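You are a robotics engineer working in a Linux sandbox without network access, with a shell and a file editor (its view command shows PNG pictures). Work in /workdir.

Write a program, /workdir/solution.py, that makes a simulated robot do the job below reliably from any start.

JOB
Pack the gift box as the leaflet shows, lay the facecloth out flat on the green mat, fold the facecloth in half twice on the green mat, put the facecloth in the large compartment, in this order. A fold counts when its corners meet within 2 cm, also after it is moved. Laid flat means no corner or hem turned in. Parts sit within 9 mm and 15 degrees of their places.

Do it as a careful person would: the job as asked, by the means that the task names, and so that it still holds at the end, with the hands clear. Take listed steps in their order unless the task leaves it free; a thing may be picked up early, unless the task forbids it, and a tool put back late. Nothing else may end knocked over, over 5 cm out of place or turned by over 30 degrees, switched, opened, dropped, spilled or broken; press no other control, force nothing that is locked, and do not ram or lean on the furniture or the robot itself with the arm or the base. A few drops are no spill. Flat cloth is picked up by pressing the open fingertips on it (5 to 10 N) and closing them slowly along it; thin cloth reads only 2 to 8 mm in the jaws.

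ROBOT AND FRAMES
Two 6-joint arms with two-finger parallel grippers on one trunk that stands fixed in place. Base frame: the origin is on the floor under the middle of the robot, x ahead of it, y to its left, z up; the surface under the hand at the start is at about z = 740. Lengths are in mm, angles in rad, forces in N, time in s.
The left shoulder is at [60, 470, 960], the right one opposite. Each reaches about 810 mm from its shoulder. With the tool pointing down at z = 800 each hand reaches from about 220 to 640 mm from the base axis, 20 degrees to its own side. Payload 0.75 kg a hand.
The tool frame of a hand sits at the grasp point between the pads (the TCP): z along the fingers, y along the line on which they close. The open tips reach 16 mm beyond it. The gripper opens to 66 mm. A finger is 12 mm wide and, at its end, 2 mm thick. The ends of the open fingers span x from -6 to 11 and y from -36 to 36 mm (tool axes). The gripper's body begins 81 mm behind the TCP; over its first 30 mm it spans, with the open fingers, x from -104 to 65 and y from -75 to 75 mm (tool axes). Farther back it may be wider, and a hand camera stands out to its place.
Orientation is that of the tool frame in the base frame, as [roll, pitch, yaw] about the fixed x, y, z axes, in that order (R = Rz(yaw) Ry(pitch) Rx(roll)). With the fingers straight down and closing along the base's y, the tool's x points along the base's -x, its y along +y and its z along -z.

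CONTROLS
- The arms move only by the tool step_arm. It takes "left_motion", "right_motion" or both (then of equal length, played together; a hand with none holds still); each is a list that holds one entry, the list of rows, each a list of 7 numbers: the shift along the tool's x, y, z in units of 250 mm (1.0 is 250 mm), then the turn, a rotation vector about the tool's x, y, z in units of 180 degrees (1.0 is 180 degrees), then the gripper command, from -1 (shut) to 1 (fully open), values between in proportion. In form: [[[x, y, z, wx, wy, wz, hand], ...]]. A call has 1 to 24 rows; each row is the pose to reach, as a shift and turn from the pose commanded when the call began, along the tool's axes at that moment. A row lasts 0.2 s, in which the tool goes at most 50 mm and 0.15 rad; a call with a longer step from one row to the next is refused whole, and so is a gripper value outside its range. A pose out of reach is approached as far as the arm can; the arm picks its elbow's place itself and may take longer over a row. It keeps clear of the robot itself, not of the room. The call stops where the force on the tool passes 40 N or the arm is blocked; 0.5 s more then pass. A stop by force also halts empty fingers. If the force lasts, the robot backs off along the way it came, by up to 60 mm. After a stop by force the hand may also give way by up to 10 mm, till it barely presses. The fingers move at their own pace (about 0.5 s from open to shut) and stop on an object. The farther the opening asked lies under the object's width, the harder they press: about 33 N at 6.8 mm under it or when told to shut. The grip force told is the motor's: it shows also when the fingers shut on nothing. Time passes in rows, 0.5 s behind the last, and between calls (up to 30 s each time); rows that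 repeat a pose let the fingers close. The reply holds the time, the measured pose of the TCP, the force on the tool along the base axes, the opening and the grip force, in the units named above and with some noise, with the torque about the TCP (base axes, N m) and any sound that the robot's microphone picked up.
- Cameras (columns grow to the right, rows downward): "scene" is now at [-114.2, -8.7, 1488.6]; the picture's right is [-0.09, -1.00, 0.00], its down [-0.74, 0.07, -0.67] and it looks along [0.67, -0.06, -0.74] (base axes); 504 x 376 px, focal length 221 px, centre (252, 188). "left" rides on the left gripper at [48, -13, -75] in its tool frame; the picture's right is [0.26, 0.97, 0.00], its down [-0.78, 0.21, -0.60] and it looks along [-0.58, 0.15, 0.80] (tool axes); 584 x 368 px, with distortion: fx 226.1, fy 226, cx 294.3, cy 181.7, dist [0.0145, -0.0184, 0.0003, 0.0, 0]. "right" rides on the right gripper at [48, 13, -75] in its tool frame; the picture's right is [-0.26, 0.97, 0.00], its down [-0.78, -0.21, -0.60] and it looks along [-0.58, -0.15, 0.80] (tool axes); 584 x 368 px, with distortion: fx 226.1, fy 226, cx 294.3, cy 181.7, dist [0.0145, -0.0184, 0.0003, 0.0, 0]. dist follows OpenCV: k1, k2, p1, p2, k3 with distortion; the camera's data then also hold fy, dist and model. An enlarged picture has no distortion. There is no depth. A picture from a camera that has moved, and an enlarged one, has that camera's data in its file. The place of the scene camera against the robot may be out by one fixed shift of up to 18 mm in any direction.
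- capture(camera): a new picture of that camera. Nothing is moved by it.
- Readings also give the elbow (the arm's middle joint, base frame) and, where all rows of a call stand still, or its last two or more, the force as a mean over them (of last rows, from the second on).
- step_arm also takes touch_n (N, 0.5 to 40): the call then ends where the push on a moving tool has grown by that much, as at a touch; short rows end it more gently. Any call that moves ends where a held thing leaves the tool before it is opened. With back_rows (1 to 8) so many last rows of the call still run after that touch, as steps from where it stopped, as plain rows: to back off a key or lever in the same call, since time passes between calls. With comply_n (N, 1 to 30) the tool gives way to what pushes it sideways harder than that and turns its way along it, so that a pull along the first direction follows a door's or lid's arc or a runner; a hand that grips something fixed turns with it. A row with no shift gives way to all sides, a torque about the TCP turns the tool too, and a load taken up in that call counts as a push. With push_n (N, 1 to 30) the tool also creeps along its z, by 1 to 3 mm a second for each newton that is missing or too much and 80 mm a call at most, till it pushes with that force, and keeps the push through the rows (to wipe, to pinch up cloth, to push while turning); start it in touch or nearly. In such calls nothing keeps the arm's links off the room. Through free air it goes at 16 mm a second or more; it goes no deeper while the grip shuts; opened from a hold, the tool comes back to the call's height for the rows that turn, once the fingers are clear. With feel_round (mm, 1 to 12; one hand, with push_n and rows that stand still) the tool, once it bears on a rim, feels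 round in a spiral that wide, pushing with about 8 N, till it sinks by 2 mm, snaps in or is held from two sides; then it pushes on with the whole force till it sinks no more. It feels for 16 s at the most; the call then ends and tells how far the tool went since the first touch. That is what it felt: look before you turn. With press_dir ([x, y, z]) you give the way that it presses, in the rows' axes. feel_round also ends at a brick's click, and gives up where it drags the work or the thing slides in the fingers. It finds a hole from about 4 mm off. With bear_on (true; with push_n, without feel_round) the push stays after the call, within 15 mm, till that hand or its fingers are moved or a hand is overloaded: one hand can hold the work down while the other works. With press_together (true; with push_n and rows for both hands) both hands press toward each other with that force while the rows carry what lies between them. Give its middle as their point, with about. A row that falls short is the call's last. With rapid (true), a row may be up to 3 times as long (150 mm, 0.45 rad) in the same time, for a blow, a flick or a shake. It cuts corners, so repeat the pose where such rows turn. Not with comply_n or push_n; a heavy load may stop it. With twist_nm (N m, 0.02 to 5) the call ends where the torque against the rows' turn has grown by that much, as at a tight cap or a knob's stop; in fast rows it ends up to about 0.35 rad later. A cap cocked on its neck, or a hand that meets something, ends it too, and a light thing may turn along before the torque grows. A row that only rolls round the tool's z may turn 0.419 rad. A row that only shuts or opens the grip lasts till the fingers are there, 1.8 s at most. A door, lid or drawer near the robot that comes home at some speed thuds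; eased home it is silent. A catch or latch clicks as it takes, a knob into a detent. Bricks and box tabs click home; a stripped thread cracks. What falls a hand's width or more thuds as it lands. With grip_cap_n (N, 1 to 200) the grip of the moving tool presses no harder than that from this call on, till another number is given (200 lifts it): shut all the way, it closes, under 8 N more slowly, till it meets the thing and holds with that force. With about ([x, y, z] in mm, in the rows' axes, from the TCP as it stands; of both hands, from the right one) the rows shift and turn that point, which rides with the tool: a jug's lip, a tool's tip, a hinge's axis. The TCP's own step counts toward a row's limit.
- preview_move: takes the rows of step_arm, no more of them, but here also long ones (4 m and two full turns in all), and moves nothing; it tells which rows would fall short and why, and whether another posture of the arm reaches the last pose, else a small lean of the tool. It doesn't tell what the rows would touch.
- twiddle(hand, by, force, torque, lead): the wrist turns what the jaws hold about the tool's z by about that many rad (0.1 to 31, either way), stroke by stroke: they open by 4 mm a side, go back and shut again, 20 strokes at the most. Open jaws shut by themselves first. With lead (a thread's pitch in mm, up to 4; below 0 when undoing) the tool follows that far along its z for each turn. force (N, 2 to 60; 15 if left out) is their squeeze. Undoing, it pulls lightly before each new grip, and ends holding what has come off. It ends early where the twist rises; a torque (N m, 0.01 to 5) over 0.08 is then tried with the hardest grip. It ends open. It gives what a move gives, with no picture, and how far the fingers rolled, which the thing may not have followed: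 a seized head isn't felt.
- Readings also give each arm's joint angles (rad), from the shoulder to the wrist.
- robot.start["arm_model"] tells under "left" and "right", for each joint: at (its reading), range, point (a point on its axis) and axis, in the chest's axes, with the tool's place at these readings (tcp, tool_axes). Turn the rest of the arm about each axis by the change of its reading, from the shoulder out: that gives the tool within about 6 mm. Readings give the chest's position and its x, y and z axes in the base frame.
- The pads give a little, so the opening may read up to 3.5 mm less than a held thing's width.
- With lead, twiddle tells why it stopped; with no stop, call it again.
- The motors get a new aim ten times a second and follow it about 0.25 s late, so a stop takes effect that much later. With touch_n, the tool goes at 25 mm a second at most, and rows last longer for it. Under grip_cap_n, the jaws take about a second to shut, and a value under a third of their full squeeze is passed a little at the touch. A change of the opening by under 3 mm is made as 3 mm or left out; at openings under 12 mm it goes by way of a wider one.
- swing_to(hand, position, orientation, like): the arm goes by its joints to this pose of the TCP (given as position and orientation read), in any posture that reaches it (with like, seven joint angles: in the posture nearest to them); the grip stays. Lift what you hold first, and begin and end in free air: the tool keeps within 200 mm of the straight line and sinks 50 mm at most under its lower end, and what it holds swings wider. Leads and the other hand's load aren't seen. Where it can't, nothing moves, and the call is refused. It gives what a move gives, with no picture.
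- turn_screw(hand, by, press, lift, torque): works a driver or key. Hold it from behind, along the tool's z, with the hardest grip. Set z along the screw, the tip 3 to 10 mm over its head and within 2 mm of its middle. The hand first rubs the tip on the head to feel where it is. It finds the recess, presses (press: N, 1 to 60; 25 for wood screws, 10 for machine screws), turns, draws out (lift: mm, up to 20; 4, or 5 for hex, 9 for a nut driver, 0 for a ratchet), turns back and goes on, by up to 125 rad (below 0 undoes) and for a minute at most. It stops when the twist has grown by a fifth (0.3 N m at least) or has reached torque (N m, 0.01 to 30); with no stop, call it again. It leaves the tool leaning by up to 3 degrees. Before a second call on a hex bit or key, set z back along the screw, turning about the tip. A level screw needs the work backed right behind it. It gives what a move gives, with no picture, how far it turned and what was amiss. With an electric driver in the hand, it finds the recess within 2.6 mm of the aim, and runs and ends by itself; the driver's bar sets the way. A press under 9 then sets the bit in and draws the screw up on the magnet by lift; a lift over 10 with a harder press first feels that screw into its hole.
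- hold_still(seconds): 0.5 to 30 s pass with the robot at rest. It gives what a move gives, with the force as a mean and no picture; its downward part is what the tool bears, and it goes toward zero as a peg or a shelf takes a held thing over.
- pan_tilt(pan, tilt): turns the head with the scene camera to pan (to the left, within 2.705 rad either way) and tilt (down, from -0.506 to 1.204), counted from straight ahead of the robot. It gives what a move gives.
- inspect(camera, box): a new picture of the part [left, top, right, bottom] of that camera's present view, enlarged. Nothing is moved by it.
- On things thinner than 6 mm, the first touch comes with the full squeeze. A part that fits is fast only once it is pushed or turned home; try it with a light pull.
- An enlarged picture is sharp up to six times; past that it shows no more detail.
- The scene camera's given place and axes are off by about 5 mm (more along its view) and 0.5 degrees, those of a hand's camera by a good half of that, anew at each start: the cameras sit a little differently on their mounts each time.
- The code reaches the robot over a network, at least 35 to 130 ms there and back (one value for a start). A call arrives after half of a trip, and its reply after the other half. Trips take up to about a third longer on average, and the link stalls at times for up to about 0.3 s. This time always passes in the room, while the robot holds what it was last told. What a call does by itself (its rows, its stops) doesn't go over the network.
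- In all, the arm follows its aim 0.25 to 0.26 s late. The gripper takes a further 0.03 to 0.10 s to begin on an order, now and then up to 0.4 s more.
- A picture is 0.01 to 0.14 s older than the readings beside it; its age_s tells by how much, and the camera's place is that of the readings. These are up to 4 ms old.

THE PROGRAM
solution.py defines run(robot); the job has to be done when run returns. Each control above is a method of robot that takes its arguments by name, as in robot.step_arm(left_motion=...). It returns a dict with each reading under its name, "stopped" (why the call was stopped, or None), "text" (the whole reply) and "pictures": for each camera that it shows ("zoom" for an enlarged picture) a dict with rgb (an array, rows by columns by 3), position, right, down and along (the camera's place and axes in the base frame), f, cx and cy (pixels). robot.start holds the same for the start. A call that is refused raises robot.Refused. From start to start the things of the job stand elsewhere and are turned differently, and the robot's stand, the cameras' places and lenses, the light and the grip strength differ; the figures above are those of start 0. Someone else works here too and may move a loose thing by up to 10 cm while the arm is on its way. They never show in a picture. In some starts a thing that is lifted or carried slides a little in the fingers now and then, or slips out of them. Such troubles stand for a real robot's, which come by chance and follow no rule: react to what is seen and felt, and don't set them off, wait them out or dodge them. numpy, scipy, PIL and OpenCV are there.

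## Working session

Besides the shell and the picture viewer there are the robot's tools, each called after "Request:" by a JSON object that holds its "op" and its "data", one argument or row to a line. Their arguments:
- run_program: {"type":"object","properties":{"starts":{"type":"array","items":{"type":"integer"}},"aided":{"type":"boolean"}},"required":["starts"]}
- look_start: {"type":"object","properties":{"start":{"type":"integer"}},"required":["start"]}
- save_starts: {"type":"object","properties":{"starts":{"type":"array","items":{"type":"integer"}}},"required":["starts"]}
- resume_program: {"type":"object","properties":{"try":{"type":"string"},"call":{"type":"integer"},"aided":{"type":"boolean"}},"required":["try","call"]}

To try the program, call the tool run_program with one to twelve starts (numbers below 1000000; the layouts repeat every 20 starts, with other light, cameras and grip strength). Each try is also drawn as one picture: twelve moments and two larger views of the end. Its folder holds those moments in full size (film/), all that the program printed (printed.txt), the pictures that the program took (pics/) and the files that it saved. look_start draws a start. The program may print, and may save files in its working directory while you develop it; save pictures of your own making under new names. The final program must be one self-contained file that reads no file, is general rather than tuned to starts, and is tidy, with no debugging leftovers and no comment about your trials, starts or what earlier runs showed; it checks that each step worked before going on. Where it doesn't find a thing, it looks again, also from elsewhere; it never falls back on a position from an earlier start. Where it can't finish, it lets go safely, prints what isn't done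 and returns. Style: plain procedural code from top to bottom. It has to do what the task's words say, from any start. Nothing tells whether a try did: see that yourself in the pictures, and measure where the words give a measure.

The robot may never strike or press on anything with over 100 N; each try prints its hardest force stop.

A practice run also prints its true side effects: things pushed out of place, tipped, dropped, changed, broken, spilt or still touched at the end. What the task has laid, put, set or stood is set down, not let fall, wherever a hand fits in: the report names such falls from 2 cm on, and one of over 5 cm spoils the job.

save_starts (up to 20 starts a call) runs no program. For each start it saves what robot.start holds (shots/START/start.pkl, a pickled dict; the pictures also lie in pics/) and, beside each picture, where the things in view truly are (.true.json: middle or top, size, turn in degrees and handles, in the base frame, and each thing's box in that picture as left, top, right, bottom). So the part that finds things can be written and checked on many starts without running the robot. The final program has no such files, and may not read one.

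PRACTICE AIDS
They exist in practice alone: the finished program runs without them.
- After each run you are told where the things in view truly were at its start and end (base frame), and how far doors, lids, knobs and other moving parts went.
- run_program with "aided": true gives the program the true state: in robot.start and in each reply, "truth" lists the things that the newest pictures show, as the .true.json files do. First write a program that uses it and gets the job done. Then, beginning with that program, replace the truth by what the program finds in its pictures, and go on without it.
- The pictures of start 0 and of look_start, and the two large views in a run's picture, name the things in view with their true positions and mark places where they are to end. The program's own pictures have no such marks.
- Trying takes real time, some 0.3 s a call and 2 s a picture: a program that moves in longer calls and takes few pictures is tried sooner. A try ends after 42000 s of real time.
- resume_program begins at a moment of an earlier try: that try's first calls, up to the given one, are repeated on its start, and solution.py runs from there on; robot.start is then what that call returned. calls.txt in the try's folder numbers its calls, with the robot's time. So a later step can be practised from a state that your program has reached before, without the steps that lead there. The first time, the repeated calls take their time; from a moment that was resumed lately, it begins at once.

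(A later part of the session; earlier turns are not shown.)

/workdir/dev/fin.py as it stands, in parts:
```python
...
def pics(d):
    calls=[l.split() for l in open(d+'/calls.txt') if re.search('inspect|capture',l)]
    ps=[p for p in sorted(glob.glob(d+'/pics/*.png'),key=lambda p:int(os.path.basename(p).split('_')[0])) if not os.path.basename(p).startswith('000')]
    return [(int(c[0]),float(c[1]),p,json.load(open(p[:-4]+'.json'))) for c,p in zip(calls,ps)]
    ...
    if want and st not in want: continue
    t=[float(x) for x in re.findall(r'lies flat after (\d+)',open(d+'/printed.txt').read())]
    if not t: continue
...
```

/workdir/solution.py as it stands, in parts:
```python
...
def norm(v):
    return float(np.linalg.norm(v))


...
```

Request:
{"op": "run_program", "data": {
  "starts": [612,613,614,615,616,617,618,619,620,621,622,623],
  "aided": false
}}

```text
start 612: the program ran to its end; ended at 758 s after 406 calls; force stops 0; side effects: none; picture: runs/057_start612/film.png
truly, at the start (base frame, mm): gift box middle [468.0, -123.0, 760.0], turned -91.0 degrees; squid can middle [551.0, -303.0, 790.0], turned -120.0 degrees; meat loaf can middle [323.0, -312.0, 790.0], turned -44.0 degrees; bean can middle [474.0, -302.0, 790.0], turned 177.0 degrees; soap pack middle [307.0, -480.0, 784.0], turned 123.0 degrees; candle pack middle [322.0, -393.0, 801.0], turned -94.0 degrees; coffee pack middle [580.0, -393.0, 791.0], turned -88.0 degrees; biscuit pack middle [422.0, -499.0, 759.0], turned 72.0 degrees; facecloth middle [488.0, 134.0, 767.0], its own corners [[472.0, 202.0, 769.0], [519.0, 145.0, 746.0], [536.0, 192.0, 775.0], [376.0, 63.0, 747.0]], 24% lying open; green mat top [450.0, 197.0, 744.0], turned -89.0 degrees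; large compartment top [401.0, -122.0, 743.0], turned -91.0 degrees; green mat middle [450.0, 197.0, 742.0], turned -89.0 degrees; gift goods board middle [451.0, -345.0, 743.0], turned -90.0 degrees
truly, at the end (base frame, mm): gift box middle [469.0, -123.0, 760.0], turned -91.0 degrees; squid can middle [600.0, -57.0, 787.0], turned -47.0 degrees; meat loaf can middle [602.0, -125.0, 787.0], turned 16.0 degrees; bean can middle [603.0, -192.0, 787.0], turned -164.0 degrees; soap pack middle [533.0, -49.0, 787.0], turned 90.0 degrees; candle pack middle [534.0, -98.0, 798.0], turned 89.0 degrees; coffee pack middle [530.0, -149.0, 788.0], turned -91.0 degrees; biscuit pack middle [528.0, -199.0, 793.0], turned 89.0 degrees; facecloth middle [392.0, -113.0, 756.0], its own corners [[328.0, -189.0, 756.0], [326.0, -183.0, 752.0], [323.0, -174.0, 747.0], [329.0, -175.0, 767.0]], 25% lying open; green mat top [450.0, 197.0, 744.0], turned -89.0 degrees; large compartment top [402.0, -122.0, 743.0], turned -91.0 degrees
The gift box is packed after 479 s.
The facecloth lies flat after 597 s.
On the mat, its corners lie 11 mm apart.
In the box, its corners lie 16 mm apart.
Done: the gift box is packed, and the facecloth lies in it, folded twice.

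start 613: the program ran to its end; ended at 736 s after 409 calls; force stops 0; side effects: none; picture: runs/057_start613/film.png
truly, at the start (base frame, mm): gift box middle [501.0, -175.0, 760.0], turned -90.0 degrees; squid can middle [601.0, -353.0, 790.0], turned -120.0 degrees; meat loaf can middle [401.0, -353.0, 790.0], turned -80.0 degrees; bean can middle [476.0, -379.0, 790.0], turned 0.0 degrees; soap pack middle [544.0, -443.0, 790.0], turned -87.0 degrees; candle pack middle [548.0, -583.0, 795.0], turned 170.0 degrees; coffee pack middle [630.0, -443.0, 791.0], turned -88.0 degrees; biscuit pack middle [370.0, -464.0, 796.0], turned -42.0 degrees; facecloth middle [462.0, 120.0, 767.0], its own corners [[453.0, 189.0, 764.0], [496.0, 127.0, 746.0], [525.0, 169.0, 766.0], [347.0, 57.0, 747.0]], 23% lying open; green mat top [491.0, 144.0, 744.0], turned -91.0 degrees; large compartment top [434.0, -175.0, 743.0], turned -90.0 degrees; gift goods board middle [501.0, -395.0, 743.0], turned -90.0 degrees; green mat middle [491.0, 144.0, 742.0], turned -91.0 degrees
truly, at the end (base frame, mm): gift box middle [501.0, -175.0, 760.0], turned -90.0 degrees; squid can middle [633.0, -105.0, 787.0], turned -60.0 degrees; meat loaf can middle [634.0, -174.0, 787.0], turned -65.0 degrees; bean can middle [638.0, -241.0, 787.0], turned 19.0 degrees; soap pack middle [568.0, -98.0, 787.0], turned -90.0 degrees; candle pack middle [565.0, -148.0, 798.0], turned 91.0 degrees; coffee pack middle [565.0, -200.0, 788.0], turned -90.0 degrees; biscuit pack middle [565.0, -250.0, 793.0], turned -89.0 degrees; facecloth middle [426.0, -170.0, 755.0], its own corners [[361.0, -244.0, 757.0], [355.0, -241.0, 753.0], [355.0, -234.0, 747.0], [360.0, -228.0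, 765.0]], 26% lying open; green mat top [491.0, 144.0, 744.0], turned -91.0 degrees; large compartment top [434.0, -175.0, 743.0], turned -90.0 degrees
The gift box is packed after 432 s.
The facecloth lies flat after 569 s.
On the mat, its corners lie 12 mm apart.
In the box, its corners lie 16 mm apart.
Done: the gift box is packed, and the facecloth lies in it, folded twice.

start 614: the program ran to its end; ended at 1828 s after 1029 calls; force stops 0; side effects: none; picture: runs/057_start614/film.png
truly, at the start (base frame, mm): gift box middle [451.0, -225.0, 760.0], turned -90.0 degrees; squid can middle [551.0, -403.0, 790.0], turned -120.0 degrees; meat loaf can middle [375.0, -385.0, 790.0], turned 0.0 degrees; bean can middle [451.0, -403.0, 790.0], turned -40.0 degrees; soap pack middle [494.0, -493.0, 790.0], turned -87.0 degrees; candle pack middle [404.0, -583.0, 795.0], turned 39.0 degrees; coffee pack middle [580.0, -493.0, 791.0], turned -88.0 degrees; biscuit pack middle [320.0, -524.0, 796.0], turned -48.0 degrees; facecloth middle [484.0, 69.0, 768.0], its own corners [[460.0, 146.0, 762.0], [515.0, 82.0, 746.0], [548.0, 122.0, 772.0], [378.0, 0.0, 748.0]], 22% lying open; green mat top [450.0, 84.0, 744.0], turned -91.0 degrees; large compartment top [384.0, -225.0, 743.0], turned -90.0 degrees; green mat middle [450.0, 84.0, 742.0], turned -91.0 degrees; gift goods board middle [451.0, -445.0, 743.0], turned -90.0 degrees
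truly, at the end (base frame, mm): gift box middle [452.0, -224.0, 760.0], turned -90.0 degrees; squid can middle [586.0, -155.0, 787.0], turned -91.0 degrees; meat loaf can middle [584.0, -224.0, 787.0], turned 30.0 degrees; bean can middle [588.0, -293.0, 787.0], turned 3.0 degrees; soap pack middle [517.0, -148.0, 787.0], turned -90.0 degrees; candle pack middle [517.0, -198.0, 798.0], turned 90.0 degrees; coffee pack middle [518.0, -251.0, 788.0], turned 90.0 degrees; biscuit pack middle [516.0, -300.0, 793.0], turned -89.0 degrees; facecloth middle [380.0, -215.0, 758.0], its own corners [[319.0, -277.0, 746.0], [313.0, -275.0, 764.0], [312.0, -290.0, 758.0], [312.0, -281.0, 752.0]], 26% lying open; green mat top [450.0, 83.0, 744.0], turned -91.0 degrees; large compartment top [384.0, -224.0, 743.0], turned -90.0 degrees; gift goods board middle [451.0, -445.0, 743.0], turned -90.0 degrees
The gift box is packed after 419 s.
The facecloth lies flat after 554 s.
On the mat, its corners lie 17 mm apart.
In the box, its corners lie 19 mm apart.
That is not good enough, so the facecloth is laid out anew.
The facecloth lies flat after 1664 s.
On the mat, its corners lie 15 mm apart.
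In the box, its corners lie 16 mm apart.
Done: the gift box is packed, and the facecloth lies in it, folded twice.

start 615: the program ran to its end; ended at 760 s after 427 calls; force stops 0; side effects: none; picture: runs/057_start615/film.png
truly, at the start (base frame, mm): gift box middle [452.0, -174.0, 760.0], turned -89.0 degrees; squid can middle [551.0, -353.0, 790.0], turned -120.0 degrees; meat loaf can middle [366.0, -360.0, 790.0], turned 105.0 degrees; bean can middle [451.0, -353.0, 790.0], turned -40.0 degrees; soap pack middle [442.0, -447.0, 790.0], turned 71.0 degrees; candle pack middle [358.0, -524.0, 795.0], turned -111.0 degrees; coffee pack middle [580.0, -443.0, 791.0], turned -88.0 degrees; biscuit pack middle [467.0, -529.0, 790.0], turned -129.0 degrees; facecloth middle [437.0, 134.0, 767.0], its own corners [[428.0, 204.0, 763.0], [472.0, 142.0, 746.0], [503.0, 182.0, 770.0], [323.0, 71.0, 748.0]], 23% lying open; green mat top [442.0, 175.0, 744.0], turned -86.0 degrees; large compartment top [384.0, -175.0, 743.0], turned -89.0 degrees; green mat middle [442.0, 175.0, 742.0], turned -86.0 degrees; gift goods board middle [451.0, -395.0, 743.0], turned -90.0 degrees
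truly, at the end (base frame, mm): gift box middle [452.0, -174.0, 760.0], turned -89.0 degrees; squid can middle [585.0, -103.0, 787.0], turned -104.0 degrees; meat loaf can middle [584.0, -172.0, 787.0], turned 135.0 degrees; bean can middle [587.0, -237.0, 787.0], turned -5.0 degrees; soap pack middle [515.0, -97.0, 787.0], turned 91.0 degrees; candle pack middle [512.0, -148.0, 798.0], turned -89.0 degrees; coffee pack middle [518.0, -199.0, 788.0], turned -90.0 degrees; biscuit pack middle [516.0, -249.0, 793.0], turned -88.0 degrees; facecloth middle [375.0, -162.0, 757.0], its own corners [[312.0, -228.0, 746.0], [314.0, -236.0, 751.0], [311.0, -241.0, 755.0], [310.0, -224.0, 768.0]], 27% lying open; green mat top [442.0, 175.0, 744.0], turned -87.0 degrees; large compartment top [384.0, -175.0, 743.0], turned -89.0 degrees; gift goods board middle [451.0, -395.0, 743.0], turned -90.0 degrees
The gift box is packed after 448 s.
The facecloth lies flat after 593 s.
On the mat, its corners lie 13 mm apart.
In the box, its corners lie 17 mm apart.
Done: the gift box is packed, and the facecloth lies in it, folded twice.

start 616: the program ran to its end; ended at 1079 s after 601 calls; force stops 0; side effects: none; picture: runs/057_start616/film.png
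truly, at the start (base frame, mm): gift box middle [451.0, -225.0, 760.0], turned -90.0 degrees; squid can middle [551.0, -403.0, 790.0], turned -120.0 degrees; meat loaf can middle [334.0, -422.0, 790.0], turned -95.0 degrees; bean can middle [464.0, -379.0, 790.0], turned 140.0 degrees; soap pack middle [429.0, -491.0, 790.0], turned -104.0 degrees; candle pack middle [332.0, -579.0, 795.0], turned 114.0 degrees; coffee pack middle [580.0, -493.0, 791.0], turned -88.0 degrees; biscuit pack middle [488.0, -570.0, 790.0], turned 167.0 degrees; facecloth middle [441.0, 70.0, 767.0], its own corners [[419.0, 136.0, 762.0], [474.0, 85.0, 746.0], [503.0, 119.0, 782.0], [326.0, 0.0, 748.0]], 23% lying open; green mat top [436.0, 120.0, 744.0], turned -92.0 degrees; large compartment top [384.0, -225.0, 743.0], turned -90.0 degrees; green mat middle [436.0, 120.0, 742.0], turned -92.0 degrees; gift goods board middle [451.0, -445.0, 743.0], turned -90.0 degrees; gift leaflet middle [768.0, -125.0, 873.0], turned -87.0 degrees
truly, at the end (base frame, mm): gift box middle [452.0, -224.0, 760.0], turned -90.0 degrees; squid can middle [585.0, -157.0, 787.0], turned -89.0 degrees; meat loaf can middle [583.0, -223.0, 787.0], turned -57.0 degrees; bean can middle [584.0, -292.0, 787.0], turned 175.0 degrees; soap pack middle [516.0, -150.0, 787.0], turned -89.0 degrees; candle pack middle [517.0, -198.0, 798.0], turned -90.0 degrees; coffee pack middle [517.0, -249.0, 788.0], turned 90.0 degrees; biscuit pack middle [515.0, -300.0, 793.0], turned -90.0 degrees; facecloth middle [377.0, -215.0, 757.0], its own corners [[321.0, -288.0, 746.0], [316.0, -288.0, 751.0], [316.0, -296.0, 756.0], [317.0, -279.0, 763.0]], 26% lying open; green mat top [436.0, 120.0, 744.0], turned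 -92.0 degrees; large compartment top [384.0, -224.0, 743.0], turned -90.0 degrees; gift goods board middle [451.0, -445.0, 743.0], turned -90.0 degrees
The gift box is packed after 446 s.
The facecloth lies flat after 573 s.
On the mat, its corners lie 14 mm apart.
In the box, its corners lie 18 mm apart.
That is not good enough, so the facecloth is laid out anew.
The facecloth lies flat after 923 s.
On the mat, its corners lie 17 mm apart.
In the box, its corners lie 17 mm apart.
Done: the gift box is packed, and the facecloth lies in it, folded twice.

start 617: the program ran to its end; ended at 1894 s after 1075 calls; force stops 0; side effects: none; picture: runs/057_start617/film.png
truly, at the start (base frame, mm): gift box middle [501.0, -175.0, 760.0], turned -90.0 degrees; squid can middle [601.0, -353.0, 790.0], turned -120.0 degrees; meat loaf can middle [413.0, -326.0, 790.0], turned -175.0 degrees; bean can middle [501.0, -353.0, 790.0], turned -40.0 degrees; soap pack middle [544.0, -443.0, 790.0], turned -87.0 degrees; candle pack middle [401.0, -529.0, 795.0], turned 180.0 degrees; coffee pack middle [630.0, -443.0, 791.0], turned -88.0 degrees; biscuit pack middle [399.0, -448.0, 796.0], turned 136.0 degrees; facecloth middle [462.0, 153.0, 766.0], its own corners [[450.0, 223.0, 762.0], [496.0, 162.0, 746.0], [515.0, 209.0, 756.0], [335.0, 94.0, 753.0]], 23% lying open; green mat top [506.0, 135.0, 744.0], turned -90.0 degrees; large compartment top [434.0, -175.0, 743.0], turned -90.0 degrees; green mat middle [506.0, 135.0, 742.0], turned -90.0 degrees; gift goods board middle [501.0, -395.0, 743.0], turned -90.0 degrees
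truly, at the end (base frame, mm): gift box middle [501.0, -175.0, 760.0], turned -90.0 degrees; squid can middle [635.0, -106.0, 787.0], turned -47.0 degrees; meat loaf can middle [633.0, -176.0, 787.0], turned -175.0 degrees; bean can middle [634.0, -243.0, 787.0], turned -28.0 degrees; soap pack middle [563.0, -101.0, 787.0], turned -90.0 degrees; candle pack middle [562.0, -151.0, 798.0], turned -90.0 degrees; coffee pack middle [565.0, -199.0, 788.0], turned -94.0 degrees; biscuit pack middle [564.0, -250.0, 793.0], turned 91.0 degrees; facecloth middle [425.0, -171.0, 757.0], its own corners [[365.0, -239.0, 746.0], [359.0, -243.0, 751.0], [360.0, -247.0, 756.0], [357.0, -231.0, 763.0]], 27% lying open; green mat top [506.0, 135.0, 744.0], turned -90.0 degrees; large compartment top [433.0, -175.0, 743.0], turned -90.0 degrees
The gift box is packed after 440 s.
The facecloth lies flat after 1738 s.
On the mat, its corners lie 15 mm apart.
In the box, its corners lie 16 mm apart.
Done: the gift box is packed, and the facecloth lies in it, folded twice.

start 618: the program ran to its end; ended at 1366 s after 750 calls; force stops 0; side effects: none; picture: runs/057_start618/film.png
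truly, at the start (base frame, mm): gift box middle [445.0, -123.0, 760.0], turned -89.0 degrees; squid can middle [551.0, -303.0, 790.0], turned -120.0 degrees; meat loaf can middle [373.0, -469.0, 784.0], turned -175.0 degrees; bean can middle [466.0, -482.0, 784.0], turned -127.0 degrees; soap pack middle [349.0, -306.0, 790.0], turned 148.0 degrees; candle pack middle [469.0, -288.0, 801.0], turned -165.0 degrees; coffee pack middle [580.0, -393.0, 791.0], turned -88.0 degrees; biscuit pack middle [370.0, -383.0, 796.0], turned -104.0 degrees; facecloth middle [448.0, 152.0, 767.0], its own corners [[435.0, 224.0, 773.0], [479.0, 172.0, 746.0], [498.0, 213.0, 771.0], [345.0, 48.0, 749.0]], 24% lying open; green mat top [446.0, 197.0, 744.0], turned -87.0 degrees; large compartment top [377.0, -125.0, 743.0], turned -89.0 degrees; gift goods board middle [451.0, -345.0, 743.0], turned -90.0 degrees; green mat middle [446.0, 197.0, 742.0], turned -87.0 degrees; brown duster middle [606.0, -547.0, 752.0], its own corners [[570.0, -487.0, 743.0], [561.0, -504.0, 745.0], [542.0, -506.0, 743.0], [558.0, -492.0, 760.0]], 30% lying open
truly, at the end (base frame, mm): gift box middle [445.0, -123.0, 760.0], turned -89.0 degrees; squid can middle [575.0, -51.0, 787.0], turned 36.0 degrees; meat loaf can middle [578.0, -120.0, 787.0], turned -123.0 degrees; bean can middle [580.0, -187.0, 787.0], turned -82.0 degrees; soap pack middle [508.0, -43.0, 787.0], turned 92.0 degrees; candle pack middle [508.0, -95.0, 798.0], turned -89.0 degrees; coffee pack middle [509.0, -146.0, 788.0], turned -88.0 degrees; biscuit pack middle [510.0, -196.0, 793.0], turned -88.0 degrees; facecloth middle [368.0, -114.0, 757.0], its own corners [[306.0, -191.0, 758.0], [305.0, -189.0, 752.0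], [310.0, -181.0, 746.0], [303.0, -175.0, 766.0]], 26% lying open; green mat top [446.0, 197.0, 744.0], turned -87.0 degrees; large compartment top [377.0, -124.0, 743.0], turned -89.0 degrees
The gift box is packed after 476 s.
The facecloth lies flat after 621 s.
On the mat, its corners lie 25 mm apart.
That is not good enough, so the facecloth is laid out anew.
The facecloth lies flat after 991 s.
That is not good enough, so the facecloth is laid out anew.
The facecloth lies flat after 1199 s.
On the mat, its corners lie 13 mm apart.
In the box, its corners lie 16 mm apart.
Done: the gift box is packed, and the facecloth lies in it, folded twice.

start 619: the program ran to its end; ended at 834 s after 482 calls; force stops 0; side effects: none; picture: runs/057_start619/film.png
truly, at the start (base frame, mm): gift box middle [451.0, -125.0, 760.0], turned -90.0 degrees; squid can middle [551.0, -303.0, 790.0], turned -120.0 degrees; meat loaf can middle [381.0, -377.0, 790.0], turned 14.0 degrees; bean can middle [467.0, -277.0, 790.0], turned -75.0 degrees; soap pack middle [494.0, -393.0, 790.0], turned -87.0 degrees; candle pack middle [424.0, -472.0, 795.0], turned 88.0 degrees; coffee pack middle [580.0, -393.0, 791.0], turned -88.0 degrees; biscuit pack middle [332.0, -453.0, 790.0], turned 94.0 degrees; facecloth middle [400.0, 197.0, 767.0], its own corners [[379.0, 273.0, 769.0], [454.0, 222.0, 747.0], [450.0, 249.0, 747.0], [295.0, 114.0, 748.0]], 24% lying open; large compartment top [384.0, -125.0, 743.0], turned -90.0 degrees; gift goods board middle [451.0, -345.0, 743.0], turned -90.0 degrees; green mat middle [444.0, 184.0, 742.0], turned -88.0 degrees; gift leaflet middle [748.0, -18.0, 873.0], turned -90.0 degrees; brown duster middle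 [606.0, -547.0, 752.0], its own corners [[570.0, -487.0, 743.0], [561.0, -504.0, 745.0], [542.0, -506.0, 743.0], [558.0, -492.0, 760.0]], 30% lying open
truly, at the end (base frame, mm): gift box middle [451.0, -125.0, 760.0], turned -90.0 degrees; squid can middle [584.0, -56.0, 787.0], turned -94.0 degrees; meat loaf can middle [584.0, -125.0, 787.0], turned 26.0 degrees; bean can middle [584.0, -191.0, 787.0], turned -60.0 degrees; soap pack middle [519.0, -46.0, 787.0], turned -90.0 degrees; candle pack middle [515.0, -100.0, 798.0], turned 90.0 degrees; coffee pack middle [514.0, -150.0, 788.0], turned -89.0 degrees; biscuit pack middle [513.0, -201.0, 793.0], turned 91.0 degrees; facecloth middle [378.0, -120.0, 757.0], its own corners [[320.0, -190.0, 746.0], [315.0, -194.0, 751.0], [315.0, -195.0, 757.0], [313.0, -181.0, 764.0]], 26% lying open; green mat top [444.0, 184.0, 744.0], turned -88.0 degrees; large compartment top [384.0, -125.0, 743.0], turned -90.0 degrees
The gift box is packed after 420 s.
The facecloth lies flat after 669 s.
On the mat, its corners lie 11 mm apart.
In the box, its corners lie 13 mm apart.
Done: the gift box is packed, and the facecloth lies in it, folded twice.

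start 620: the program ran to its end; ended at 1272 s after 705 calls; force stops 0; side effects: none; picture: runs/057_start620/film.png
truly, at the start (base frame, mm): gift box middle [451.0, -225.0, 760.0], turned -90.0 degrees; squid can middle [551.0, -403.0, 790.0], turned -120.0 degrees; meat loaf can middle [382.0, -421.0, 790.0], turned -83.0 degrees; bean can middle [462.0, -380.0, 790.0], turned 61.0 degrees; soap pack middle [494.0, -493.0, 790.0], turned -87.0 degrees; candle pack middle [337.0, -525.0, 801.0], turned -93.0 degrees; coffee pack middle [580.0, -493.0, 791.0], turned -88.0 degrees; biscuit pack middle [429.0, -528.0, 796.0], turned 3.0 degrees; facecloth middle [440.0, 69.0, 768.0], its own corners [[410.0, 137.0, 756.0], [469.0, 82.0, 746.0], [485.0, 137.0, 767.0], [342.0, -16.0, 747.0]], 21% lying open; green mat top [446.0, 97.0, 744.0], turned -89.0 degrees; large compartment top [384.0, -225.0, 743.0], turned -90.0 degrees; green mat middle [446.0, 97.0, 742.0], turned -89.0 degrees; gift goods board middle [451.0, -445.0, 743.0], turned -90.0 degrees
truly, at the end (base frame, mm): gift box middle [451.0, -225.0, 760.0], turned -90.0 degrees; squid can middle [585.0, -157.0, 787.0], turned -103.0 degrees; meat loaf can middle [585.0, -226.0, 787.0], turned -51.0 degrees; bean can middle [584.0, -293.0, 787.0], turned 92.0 degrees; soap pack middle [514.0, -150.0, 787.0], turned -91.0 degrees; candle pack middle [515.0, -198.0, 798.0], turned 89.0 degrees; coffee pack middle [516.0, -249.0, 788.0], turned 90.0 degrees; biscuit pack middle [516.0, -302.0, 793.0], turned 89.0 degrees; facecloth middle [380.0, -213.0, 759.0], its own corners [[315.0, -293.0, 756.0], [314.0, -282.0, 751.0], [326.0, -280.0, 746.0], [313.0, -276.0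, 762.0]], 25% lying open; green mat top [446.0, 97.0, 744.0], turned -89.0 degrees; large compartment top [384.0, -225.0, 743.0], turned -90.0 degrees; gift goods board middle [451.0, -445.0, 743.0], turned -90.0 degrees
The gift box is packed after 481 s.
The facecloth lies flat after 1119 s.
On the mat, its corners lie 16 mm apart.
In the box, its corners lie 17 mm apart.
Done: the gift box is packed, and the facecloth lies in it, folded twice.

start 621: the program ran to its end; ended at 888 s after 493 calls; force stops 0; side effects: none; picture: runs/057_start621/film.png
truly, at the start (base frame, mm): gift box middle [451.0, -175.0, 760.0], turned -90.0 degrees; squid can middle [551.0, -353.0, 790.0], turned -120.0 degrees; meat loaf can middle [319.0, -369.0, 790.0], turned 129.0 degrees; bean can middle [417.0, -413.0, 790.0], turned 167.0 degrees; soap pack middle [513.0, -437.0, 790.0], turned 15.0 degrees; candle pack middle [455.0, -528.0, 795.0], turned -26.0 degrees; coffee pack middle [580.0, -443.0, 791.0], turned -88.0 degrees; biscuit pack middle [372.0, -530.0, 790.0], turned 26.0 degrees; facecloth middle [493.0, 79.0, 767.0], its own corners [[404.0, 138.0, 747.0], [523.0, 97.0, 746.0], [498.0, 157.0, 763.0], [429.0, -39.0, 747.0]], 24% lying open; green mat top [456.0, 135.0, 744.0], turned -90.0 degrees; large compartment top [384.0, -175.0, 743.0], turned -90.0 degrees; gift goods board middle [451.0, -395.0, 743.0], turned -90.0 degrees; green mat middle [456.0, 135.0, 742.0], turned -90.0 degrees; brown duster middle [606.0, -597.0, 752.0], its own corners [[570.0, -537.0, 743.0], [561.0, -554.0, 745.0], [542.0, -556.0, 743.0], [558.0, -542.0, 760.0]], 30% lying open
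truly, at the end (base frame, mm): gift box middle [451.0, -175.0, 760.0], turned -90.0 degrees; squid can middle [585.0, -108.0, 787.0], turned -107.0 degrees; meat loaf can middle [586.0, -173.0, 787.0], turned 146.0 degrees; bean can middle [583.0, -241.0, 787.0], turned -162.0 degrees; soap pack middle [517.0, -98.0, 787.0], turned 90.0 degrees; candle pack middle [517.0, -149.0, 798.0], turned 90.0 degrees; coffee pack middle [516.0, -201.0, 788.0], turned 89.0 degrees; biscuit pack middle [516.0, -251.0, 793.0], turned 89.0 degrees; facecloth middle [371.0, -168.0, 755.0], its own corners [[305.0, -236.0, 746.0], [300.0, -238.0, 751.0], [307.0, -243.0, 757.0], [308.0, -227.0, 763.0]], 26% lying open; green mat top [456.0, 135.0, 744.0], turned -90.0 degrees; large compartment top [384.0, -175.0, 743.0], turned -90.0 degrees; gift goods board middle [451.0, -395.0, 743.0], turned -90.0 degrees
The gift box is packed after 457 s.
The facecloth lies flat after 733 s.
On the mat, its corners lie 14 mm apart.
In the box, its corners lie 17 mm apart.
Done: the gift box is packed, and the facecloth lies in it, folded twice.

start 622: the program ran to its end; ended at 1050 s after 558 calls; force stops 0; side effects: none; picture: runs/057_start622/film.png
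truly, at the start (base frame, mm): gift box middle [501.0, -175.0, 760.0], turned -90.0 degrees; squid can middle [601.0, -353.0, 790.0], turned -120.0 degrees; meat loaf can middle [472.0, -520.0, 784.0], turned 63.0 degrees; bean can middle [501.0, -353.0, 790.0], turned -40.0 degrees; soap pack middle [476.0, -425.0, 790.0], turned 91.0 degrees; candle pack middle [372.0, -443.0, 801.0], turned -94.0 degrees; coffee pack middle [630.0, -443.0, 791.0], turned -88.0 degrees; biscuit pack middle [404.0, -361.0, 796.0], turned 4.0 degrees; facecloth middle [467.0, 132.0, 768.0], its own corners [[456.0, 203.0, 762.0], [502.0, 141.0, 746.0], [537.0, 180.0, 763.0], [342.0, 75.0, 754.0]], 22% lying open; green mat top [490.0, 136.0, 744.0], turned -92.0 degrees; large compartment top [434.0, -175.0, 743.0], turned -90.0 degrees; green mat middle [490.0, 136.0, 742.0], turned -92.0 degrees; gift goods board middle [501.0, -395.0, 743.0], turned -90.0 degrees
truly, at the end (base frame, mm): gift box middle [501.0, -175.0, 760.0], turned -90.0 degrees; squid can middle [634.0, -106.0, 787.0], turned -46.0 degrees; meat loaf can middle [634.0, -174.0, 787.0], turned 80.0 degrees; bean can middle [636.0, -241.0, 787.0], turned -55.0 degrees; soap pack middle [568.0, -98.0, 787.0], turned 90.0 degrees; candle pack middle [566.0, -149.0, 798.0], turned -90.0 degrees; coffee pack middle [567.0, -201.0, 788.0], turned -90.0 degrees; biscuit pack middle [567.0, -252.0, 793.0], turned 91.0 degrees; facecloth middle [429.0, -168.0, 757.0], its own corners [[368.0, -232.0, 746.0], [365.0, -240.0, 749.0], [365.0, -244.0, 757.0], [366.0, -230.0, 763.0]], 26% lying open; green mat top [490.0, 136.0, 744.0], turned -92.0 degrees; large compartment top [434.0, -175.0, 743.0], turned -90.0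 degrees
The gift box is packed after 446 s.
The facecloth lies flat after 883 s.
On the mat, its corners lie 13 mm apart.
In the box, its corners lie 14 mm apart.
Done: the gift box is packed, and the facecloth lies in it, folded twice.

start 623: the program ran to its end; ended at 724 s after 411 calls; force stops 0; side effects: none; picture: runs/057_start623/film.png
truly, at the start (base frame, mm): gift box middle [501.0, -175.0, 760.0], turned -90.0 degrees; squid can middle [601.0, -353.0, 790.0], turned -120.0 degrees; meat loaf can middle [387.0, -356.0, 790.0], turned -44.0 degrees; bean can middle [501.0, -353.0, 790.0], turned -40.0 degrees; soap pack middle [473.0, -478.0, 790.0], turned -32.0 degrees; candle pack middle [369.0, -467.0, 801.0], turned -40.0 degrees; coffee pack middle [630.0, -443.0, 791.0], turned -88.0 degrees; biscuit pack middle [563.0, -525.0, 790.0], turned -93.0 degrees; facecloth middle [492.0, 94.0, 766.0], its own corners [[484.0, 163.0, 755.0], [526.0, 101.0, 746.0], [553.0, 146.0, 759.0], [365.0, 34.0, 751.0]], 23% lying open; green mat top [498.0, 132.0, 744.0], turned -89.0 degrees; large compartment top [434.0, -175.0, 743.0], turned -90.0 degrees; green mat middle [498.0, 132.0, 742.0], turned -89.0 degrees; gift goods board middle [501.0, -395.0, 743.0], turned -90.0 degrees
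truly, at the end (base frame, mm): gift box middle [501.0, -175.0, 760.0], turned -90.0 degrees; squid can middle [636.0, -108.0, 787.0], turned -46.0 degrees; meat loaf can middle [634.0, -172.0, 787.0], turned -14.0 degrees; bean can middle [634.0, -243.0, 787.0], turned -24.0 degrees; soap pack middle [566.0, -98.0, 787.0], turned -90.0 degrees; candle pack middle [565.0, -150.0, 798.0], turned 89.0 degrees; coffee pack middle [566.0, -200.0, 788.0], turned -90.0 degrees; biscuit pack middle [566.0, -248.0, 793.0], turned -89.0 degrees; facecloth middle [423.0, -165.0, 755.0], its own corners [[356.0, -238.0, 757.0], [350.0, -233.0, 754.0], [352.0, -229.0, 747.0], [356.0, -222.0, 765.0]], 27% lying open; green mat top [498.0, 132.0, 744.0], turned -89.0 degrees; large compartment top [434.0, -175.0, 743.0], turned -90.0 degrees
The gift box is packed after 444 s.
The facecloth lies flat after 568 s.
On the mat, its corners lie 17 mm apart.
In the box, its corners lie 16 mm apart.
Done: the gift box is packed, and the facecloth lies in it, folded twice.
```

```bash
cd /workdir; cmp solution.py dev/final_v2.py && cmp solution.py runs/057_start612/solution.py && echo "solution.py is the version run in 057"
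cat > dev/j57.py <<'EOF'
import numpy as np
from scipy.spatial.distance import pdist
# box (x,y,turn), goods (x,y,turn) in leaflet order, cloth corners: from the run's reply
R={
612:((469,-123,-91),[(600,-57,0),(602,-125,0),(603,-192,0),(533,-49,90),(534,-98,89),(530,-149,-91),(528,-199,89)],[[328,-189,756],[326,-183,752],[323,-174,747],[329,-175,767]]),
613:((501,-175,-90),[(633,-105,0),(634,-174,0),(638,-241,0),(568,-98,-90),(565,-148,91),(565,-200,-90),(565,-250,-89)],[[361,-244,757],[355,-241,753],[355,-234,747],[360,-228,765]]),
614:((452,-224,-90),[(586,-155,0),(584,-224,0),(588,-293,0),(517,-148,-90),(517,-198,90),(518,-251,90),(516,-300,-89)],[[319,-277,746],[313,-275,764],[312,-290,758],[312,-281,752]]),
615:((452,-174,-89),[(585,-103,0),(584,-172,0),(587,-237,0),(515,-97,91),(512,-148,-89),(518,-199,-90),(516,-249,-88)],[[312,-228,746],[314,-236,751],[311,-241,755],[310,-224,768]]),
616:((452,-224,-90),[(585,-157,0),(583,-223,0),(584,-292,0),(516,-150,-89),(517,-198,-90),(517,-249,90),(515,-300,-90)],[[321,-288,746],[316,-288,751],[316,-296,756],[317,-279,763]]),
617:((501,-175,-90),[(635,-106,0),(633,-176,0),(634,-243,0),(563,-101,-90),(562,-151,-90),(565,-199,-94),(564,-250,91)],[[365,-239,746],[359,-243,751],[360,-247,756],[357,-231,763]]),
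618:((445,-123,-89),[(575,-51,0),(578,-120,0),(580,-187,0),(508,-43,92),(508,-95,-89),(509,-146,-88),(510,-196,-88)],[[306,-191,758],[305,-189,752],[310,-181,746],[303,-175,766]]),
619:((451,-125,-90),[(584,-56,0),(584,-125,0),(584,-191,0),(519,-46,-90),(515,-100,90),(514,-150,-89),(513,-201,91)],[[320,-190,746],[315,-194,751],[315,-195,757],[313,-181,764]]),
620:((451,-225,-90),[(585,-157,0),(585,-226,0),(584,-293,0),(514,-150,-91),(515,-198,89),(516,-249,90),(516,-302,89)],[[315,-293,756],[314,-282,751],[326,-280,746],[313,-276,762]]),
621:((451,-175,-90),[(585,-108,0),(586,-173,0),(583,-241,0),(517,-98,90),(517,-149,90),(516,-201,89),(516,-251,89)],[[305,-236,746],[300,-238,751],[307,-243,757],[308,-227,763]]),
622:((501,-175,-90),[(634,-106,0),(634,-174,0),(636,-241,0),(568,-98,90),(566,-149,-90),(567,-201,-90),(567,-252,91)],[[368,-232,746],[365,-240,749],[365,-244,757],[366,-230,763]]),
623:((501,-175,-90),[(636,-108,0),(634,-172,0),(634,-243,0),(566,-98,-90),(565,-150,89),(566,-200,-90),(566,-248,-89)],[[356,-238,757],[350,-233,754],[352,-229,747],[356,-222,765]])}
cells=np.array([(132.5,67.7),(132.5,0),(132.5,-67.7),(65,76.1),(65,25.4),(65,-25.4),(65,-76.1)])
for k,(b,g,c) in R.items():
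    a=np.radians(b[2]+90); M=np.array([[np.cos(a),-np.sin(a)],[np.sin(a),np.cos(a)]]); g=np.array(g,float); c=np.array(c,float)
    off=np.linalg.norm(g[:,:2]-(cells@M.T+b[:2]),axis=1); turn=abs((g[3:,2]-b[2]+90)%180-90)
    print(k,'goods off max %.1f mm, packs turned max %.0f deg | corners from above %.1f, straight line %.1f, stack %.0f'%(off.max(),turn.max(),pdist(c[:,:2]).max(),pdist(c).max(),np.ptp(c[:,2])))
EOF
python3 dev/j57.py; rm -f v/a.png v/b.png; python3 dev/fin.py 057
```

```text
solution.py is the version run in 057
612 goods off max 4.8 mm, packs turned max 1 deg | corners from above 15.8, straight line 20.9, stack 20
613 goods off max 4.8 mm, packs turned max 1 deg | corners from above 16.0, straight line 19.6, stack 18
614 goods off max 3.7 mm, packs turned max 1 deg | corners from above 15.0, straight line 19.1, stack 18
615 goods off max 4.6 mm, packs turned max 1 deg | corners from above 17.0, straight line 22.4, stack 22
616 goods off max 2.3 mm, packs turned max 1 deg | corners from above 17.0, straight line 19.6, stack 17
617 goods off max 4.2 mm, packs turned max 4 deg | corners from above 16.3, straight line 20.4, stack 17
618 goods off max 2.9 mm, packs turned max 1 deg | corners from above 16.3, straight line 22.0, stack 20
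619 goods off max 4.2 mm, packs turned max 1 deg | corners from above 14.1, straight line 21.3, stack 18
620 goods off max 2.3 mm, packs turned max 1 deg | corners from above 17.1, straight line 21.0, stack 16
621 goods off max 3.2 mm, packs turned max 1 deg | corners from above 16.0, straight line 19.5, stack 17
622 goods off max 3.0 mm, packs turned max 1 deg | corners from above 14.0, straight line 17.2, stack 17
623 goods off max 3.1 mm, packs turned max 1 deg | corners from above 16.0, straight line 19.7, stack 18
```

View /workdir/v/a.png

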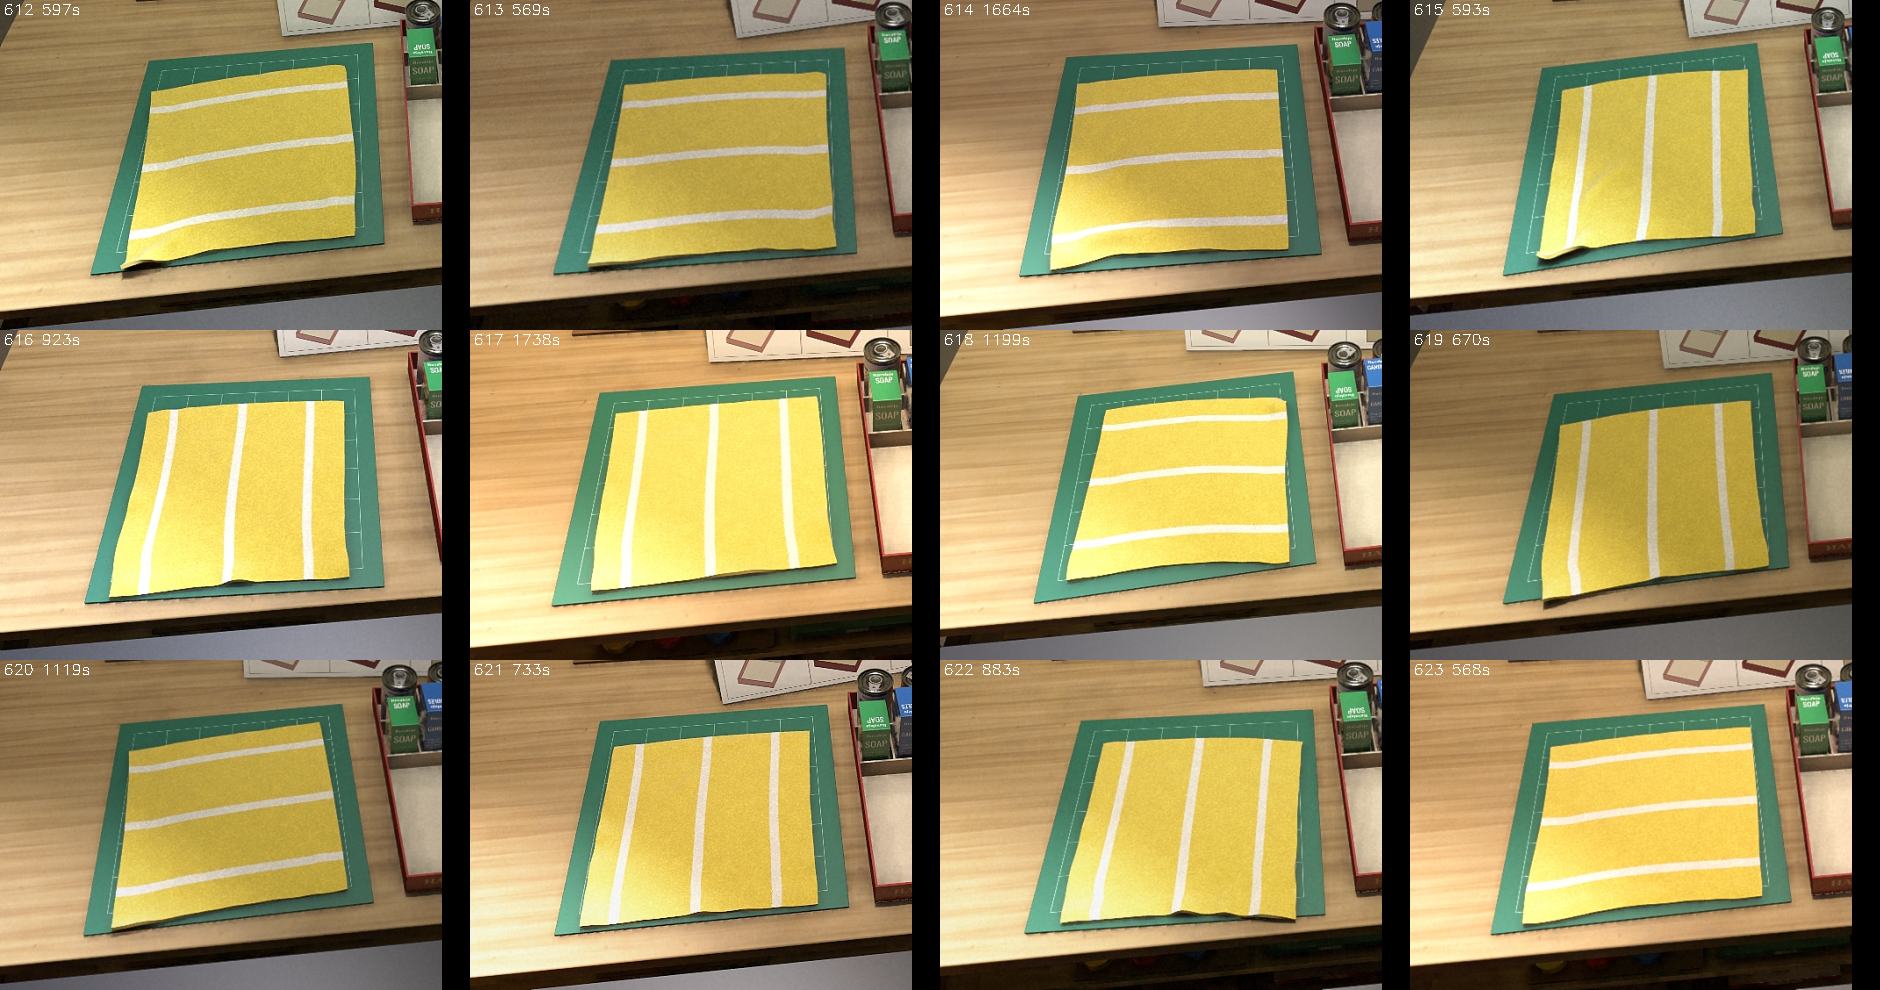

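View /workdir/v/b.png

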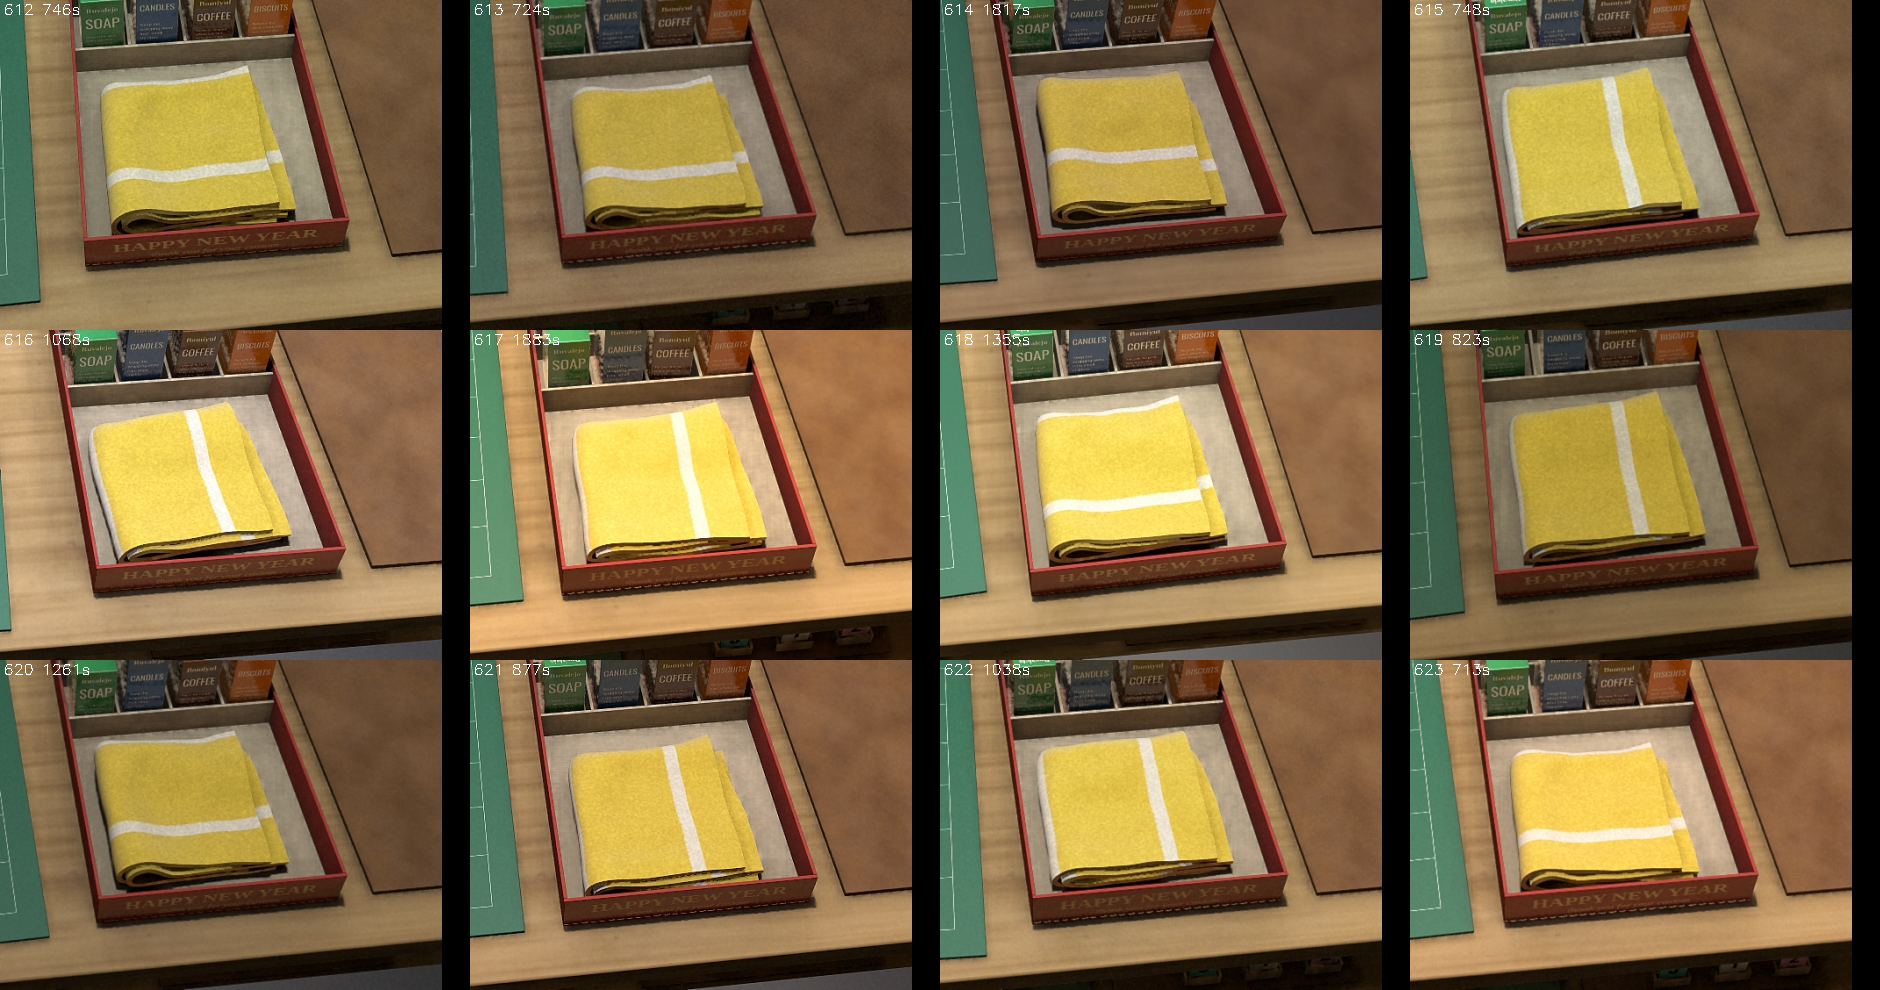

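```bash
cd /workdir; rm -f v/a.png; cat > /tmp/z.py <<'EOF'
import sys,re,glob; sys.path.insert(0,'dev'); sys.argv=['x','057']
from fin import pics
import cv2,numpy as np
T=[]
for st,(u,v) in {'612':(135,262),'615':(148,252),'619':(145,268),'618':(335,78)}.items():
    d='runs/057_start'+st; t=float(re.findall(r'lies flat after (\d+)',open(d+'/printed.txt').read())[-1])
    p=[p for p in pics(d) if p[3]['position'][2]>1300 and abs(p[1]-t)<1.2][-1]
    im=cv2.imread(p[2]); s=im.shape[0]/330; x,y=int(u*s),int(v*s); r=int(42*s)
    c=cv2.resize(im[y-r:y+r,x-r:x+r],(450,450),interpolation=cv2.INTER_CUBIC); cv2.putText(c,st,(5,22),0,0.8,(255,255,255),2); T.append(c)
cv2.imwrite('v/a.png',np.hstack(T))
for d in sorted(glob.glob('runs/057_start*')):
    t=float(re.findall(r'packed after (\d+)',open(d+'/printed.txt').read())[0])
    P=[p for p in pics(d) if p[1]<=t+0.5]
    seq=''.join('r' if p[2].endswith('right.png') else 'l' if p[2].endswith('left.png') else 'z' for p in P)
    print(d[-3:],seq.count('r')-7,seq[seq.rindex('l')+8:].replace('zzz','|'))
EOF
python3 /tmp/z.py; grep -v "step_arm$\|inspect$\|capture$" runs/057_start618/calls.txt | head
```

```text
612 35 zzrzrzrzrzr|rzrzrzrzr|rzrzrzrzr|rzrzrzrzr|rzrzrzrzr|rzrzrzrzr|rzrzrzrzrz
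613 35 zzrzrzrzrzr|rzrzrzrzr|rzrzrzrzr|rzrzrzrzr|rzrzrzrzr|rzrzrzrzr|rzrzrzrzrz
614 35 zzrzrzrzrzr|rzrzrzrzr|rzrzrzrzr|rzrzrzrzr|rzrzrzrzr|rzrzrzrzr|rzrzrzrzr|z
615 35 zzrzrzrzrzr|rzrzrzrzr|rzrzrzrzr|rzrzrzrzr|rzrzrzrzr|rzrzrzrzr|rzrzrzrzrz
616 35 zzrzrzrzrzr|rzrzrzrzr|rzrzrzrzr|rzrzrzrzr|rzrzrzrzr|rzrzrzrzr|rzrzrzrzrzz
617 41 zzrzrzrzrzr|rzrzrzrzr|rzrzrzrzr|rzrzrzrzr|rzrzrzrzr|rzrzrzrzr|rzrzrzrzrzrzrzrzrzrzrz
618 39 zzrzrzrzrzr|rzzrrrrzrzrzrzr|rzrzrzrzr|rzrzrzrzr|rzrzrzrzr|rzrzrzrzr|rzrzrzrzr
619 35 zzrzrzrzrzr|rzrzrzrzr|rzrzrzrzr|rzrzrzrzr|rzrzrzrzr|rzrzrzrzr|rzrzrzrzr|z
620 39 zzrzrzrzrzr|rzrzrzrzr|rzrzrzrzr|rzrzrzrzr|rzzrrrrzrzrzrzr|rzrzrzrzr|rzrzrzrzrz
621 35 zzrzrzrzrzr|rzrzrzrzr|rzrzrzrzr|rzrzrzrzr|rzrzrzrzr|rzrzrzrzr|rzrzrzrzrz
622 35 zzrzrzrzrzr|rzrzrzrzr|rzrzrzrzr|rzrzrzrzr|rzrzrzrzr|rzrzrzrzr|rzrzrzrzrz
623 35 zzrzrzrzrzr|rzrzrzrzr|rzrzrzrzr|rzrzrzrzr|rzrzrzrzr|rzrzrzrzr|rzrzrzrzr|z
1 0.8 s swing_to
2 1.5 s swing_to
4 6.5 s pan_tilt
384 689.6 s swing_to
541 956.5 s swing_to
690 1250.8 s swing_to
```

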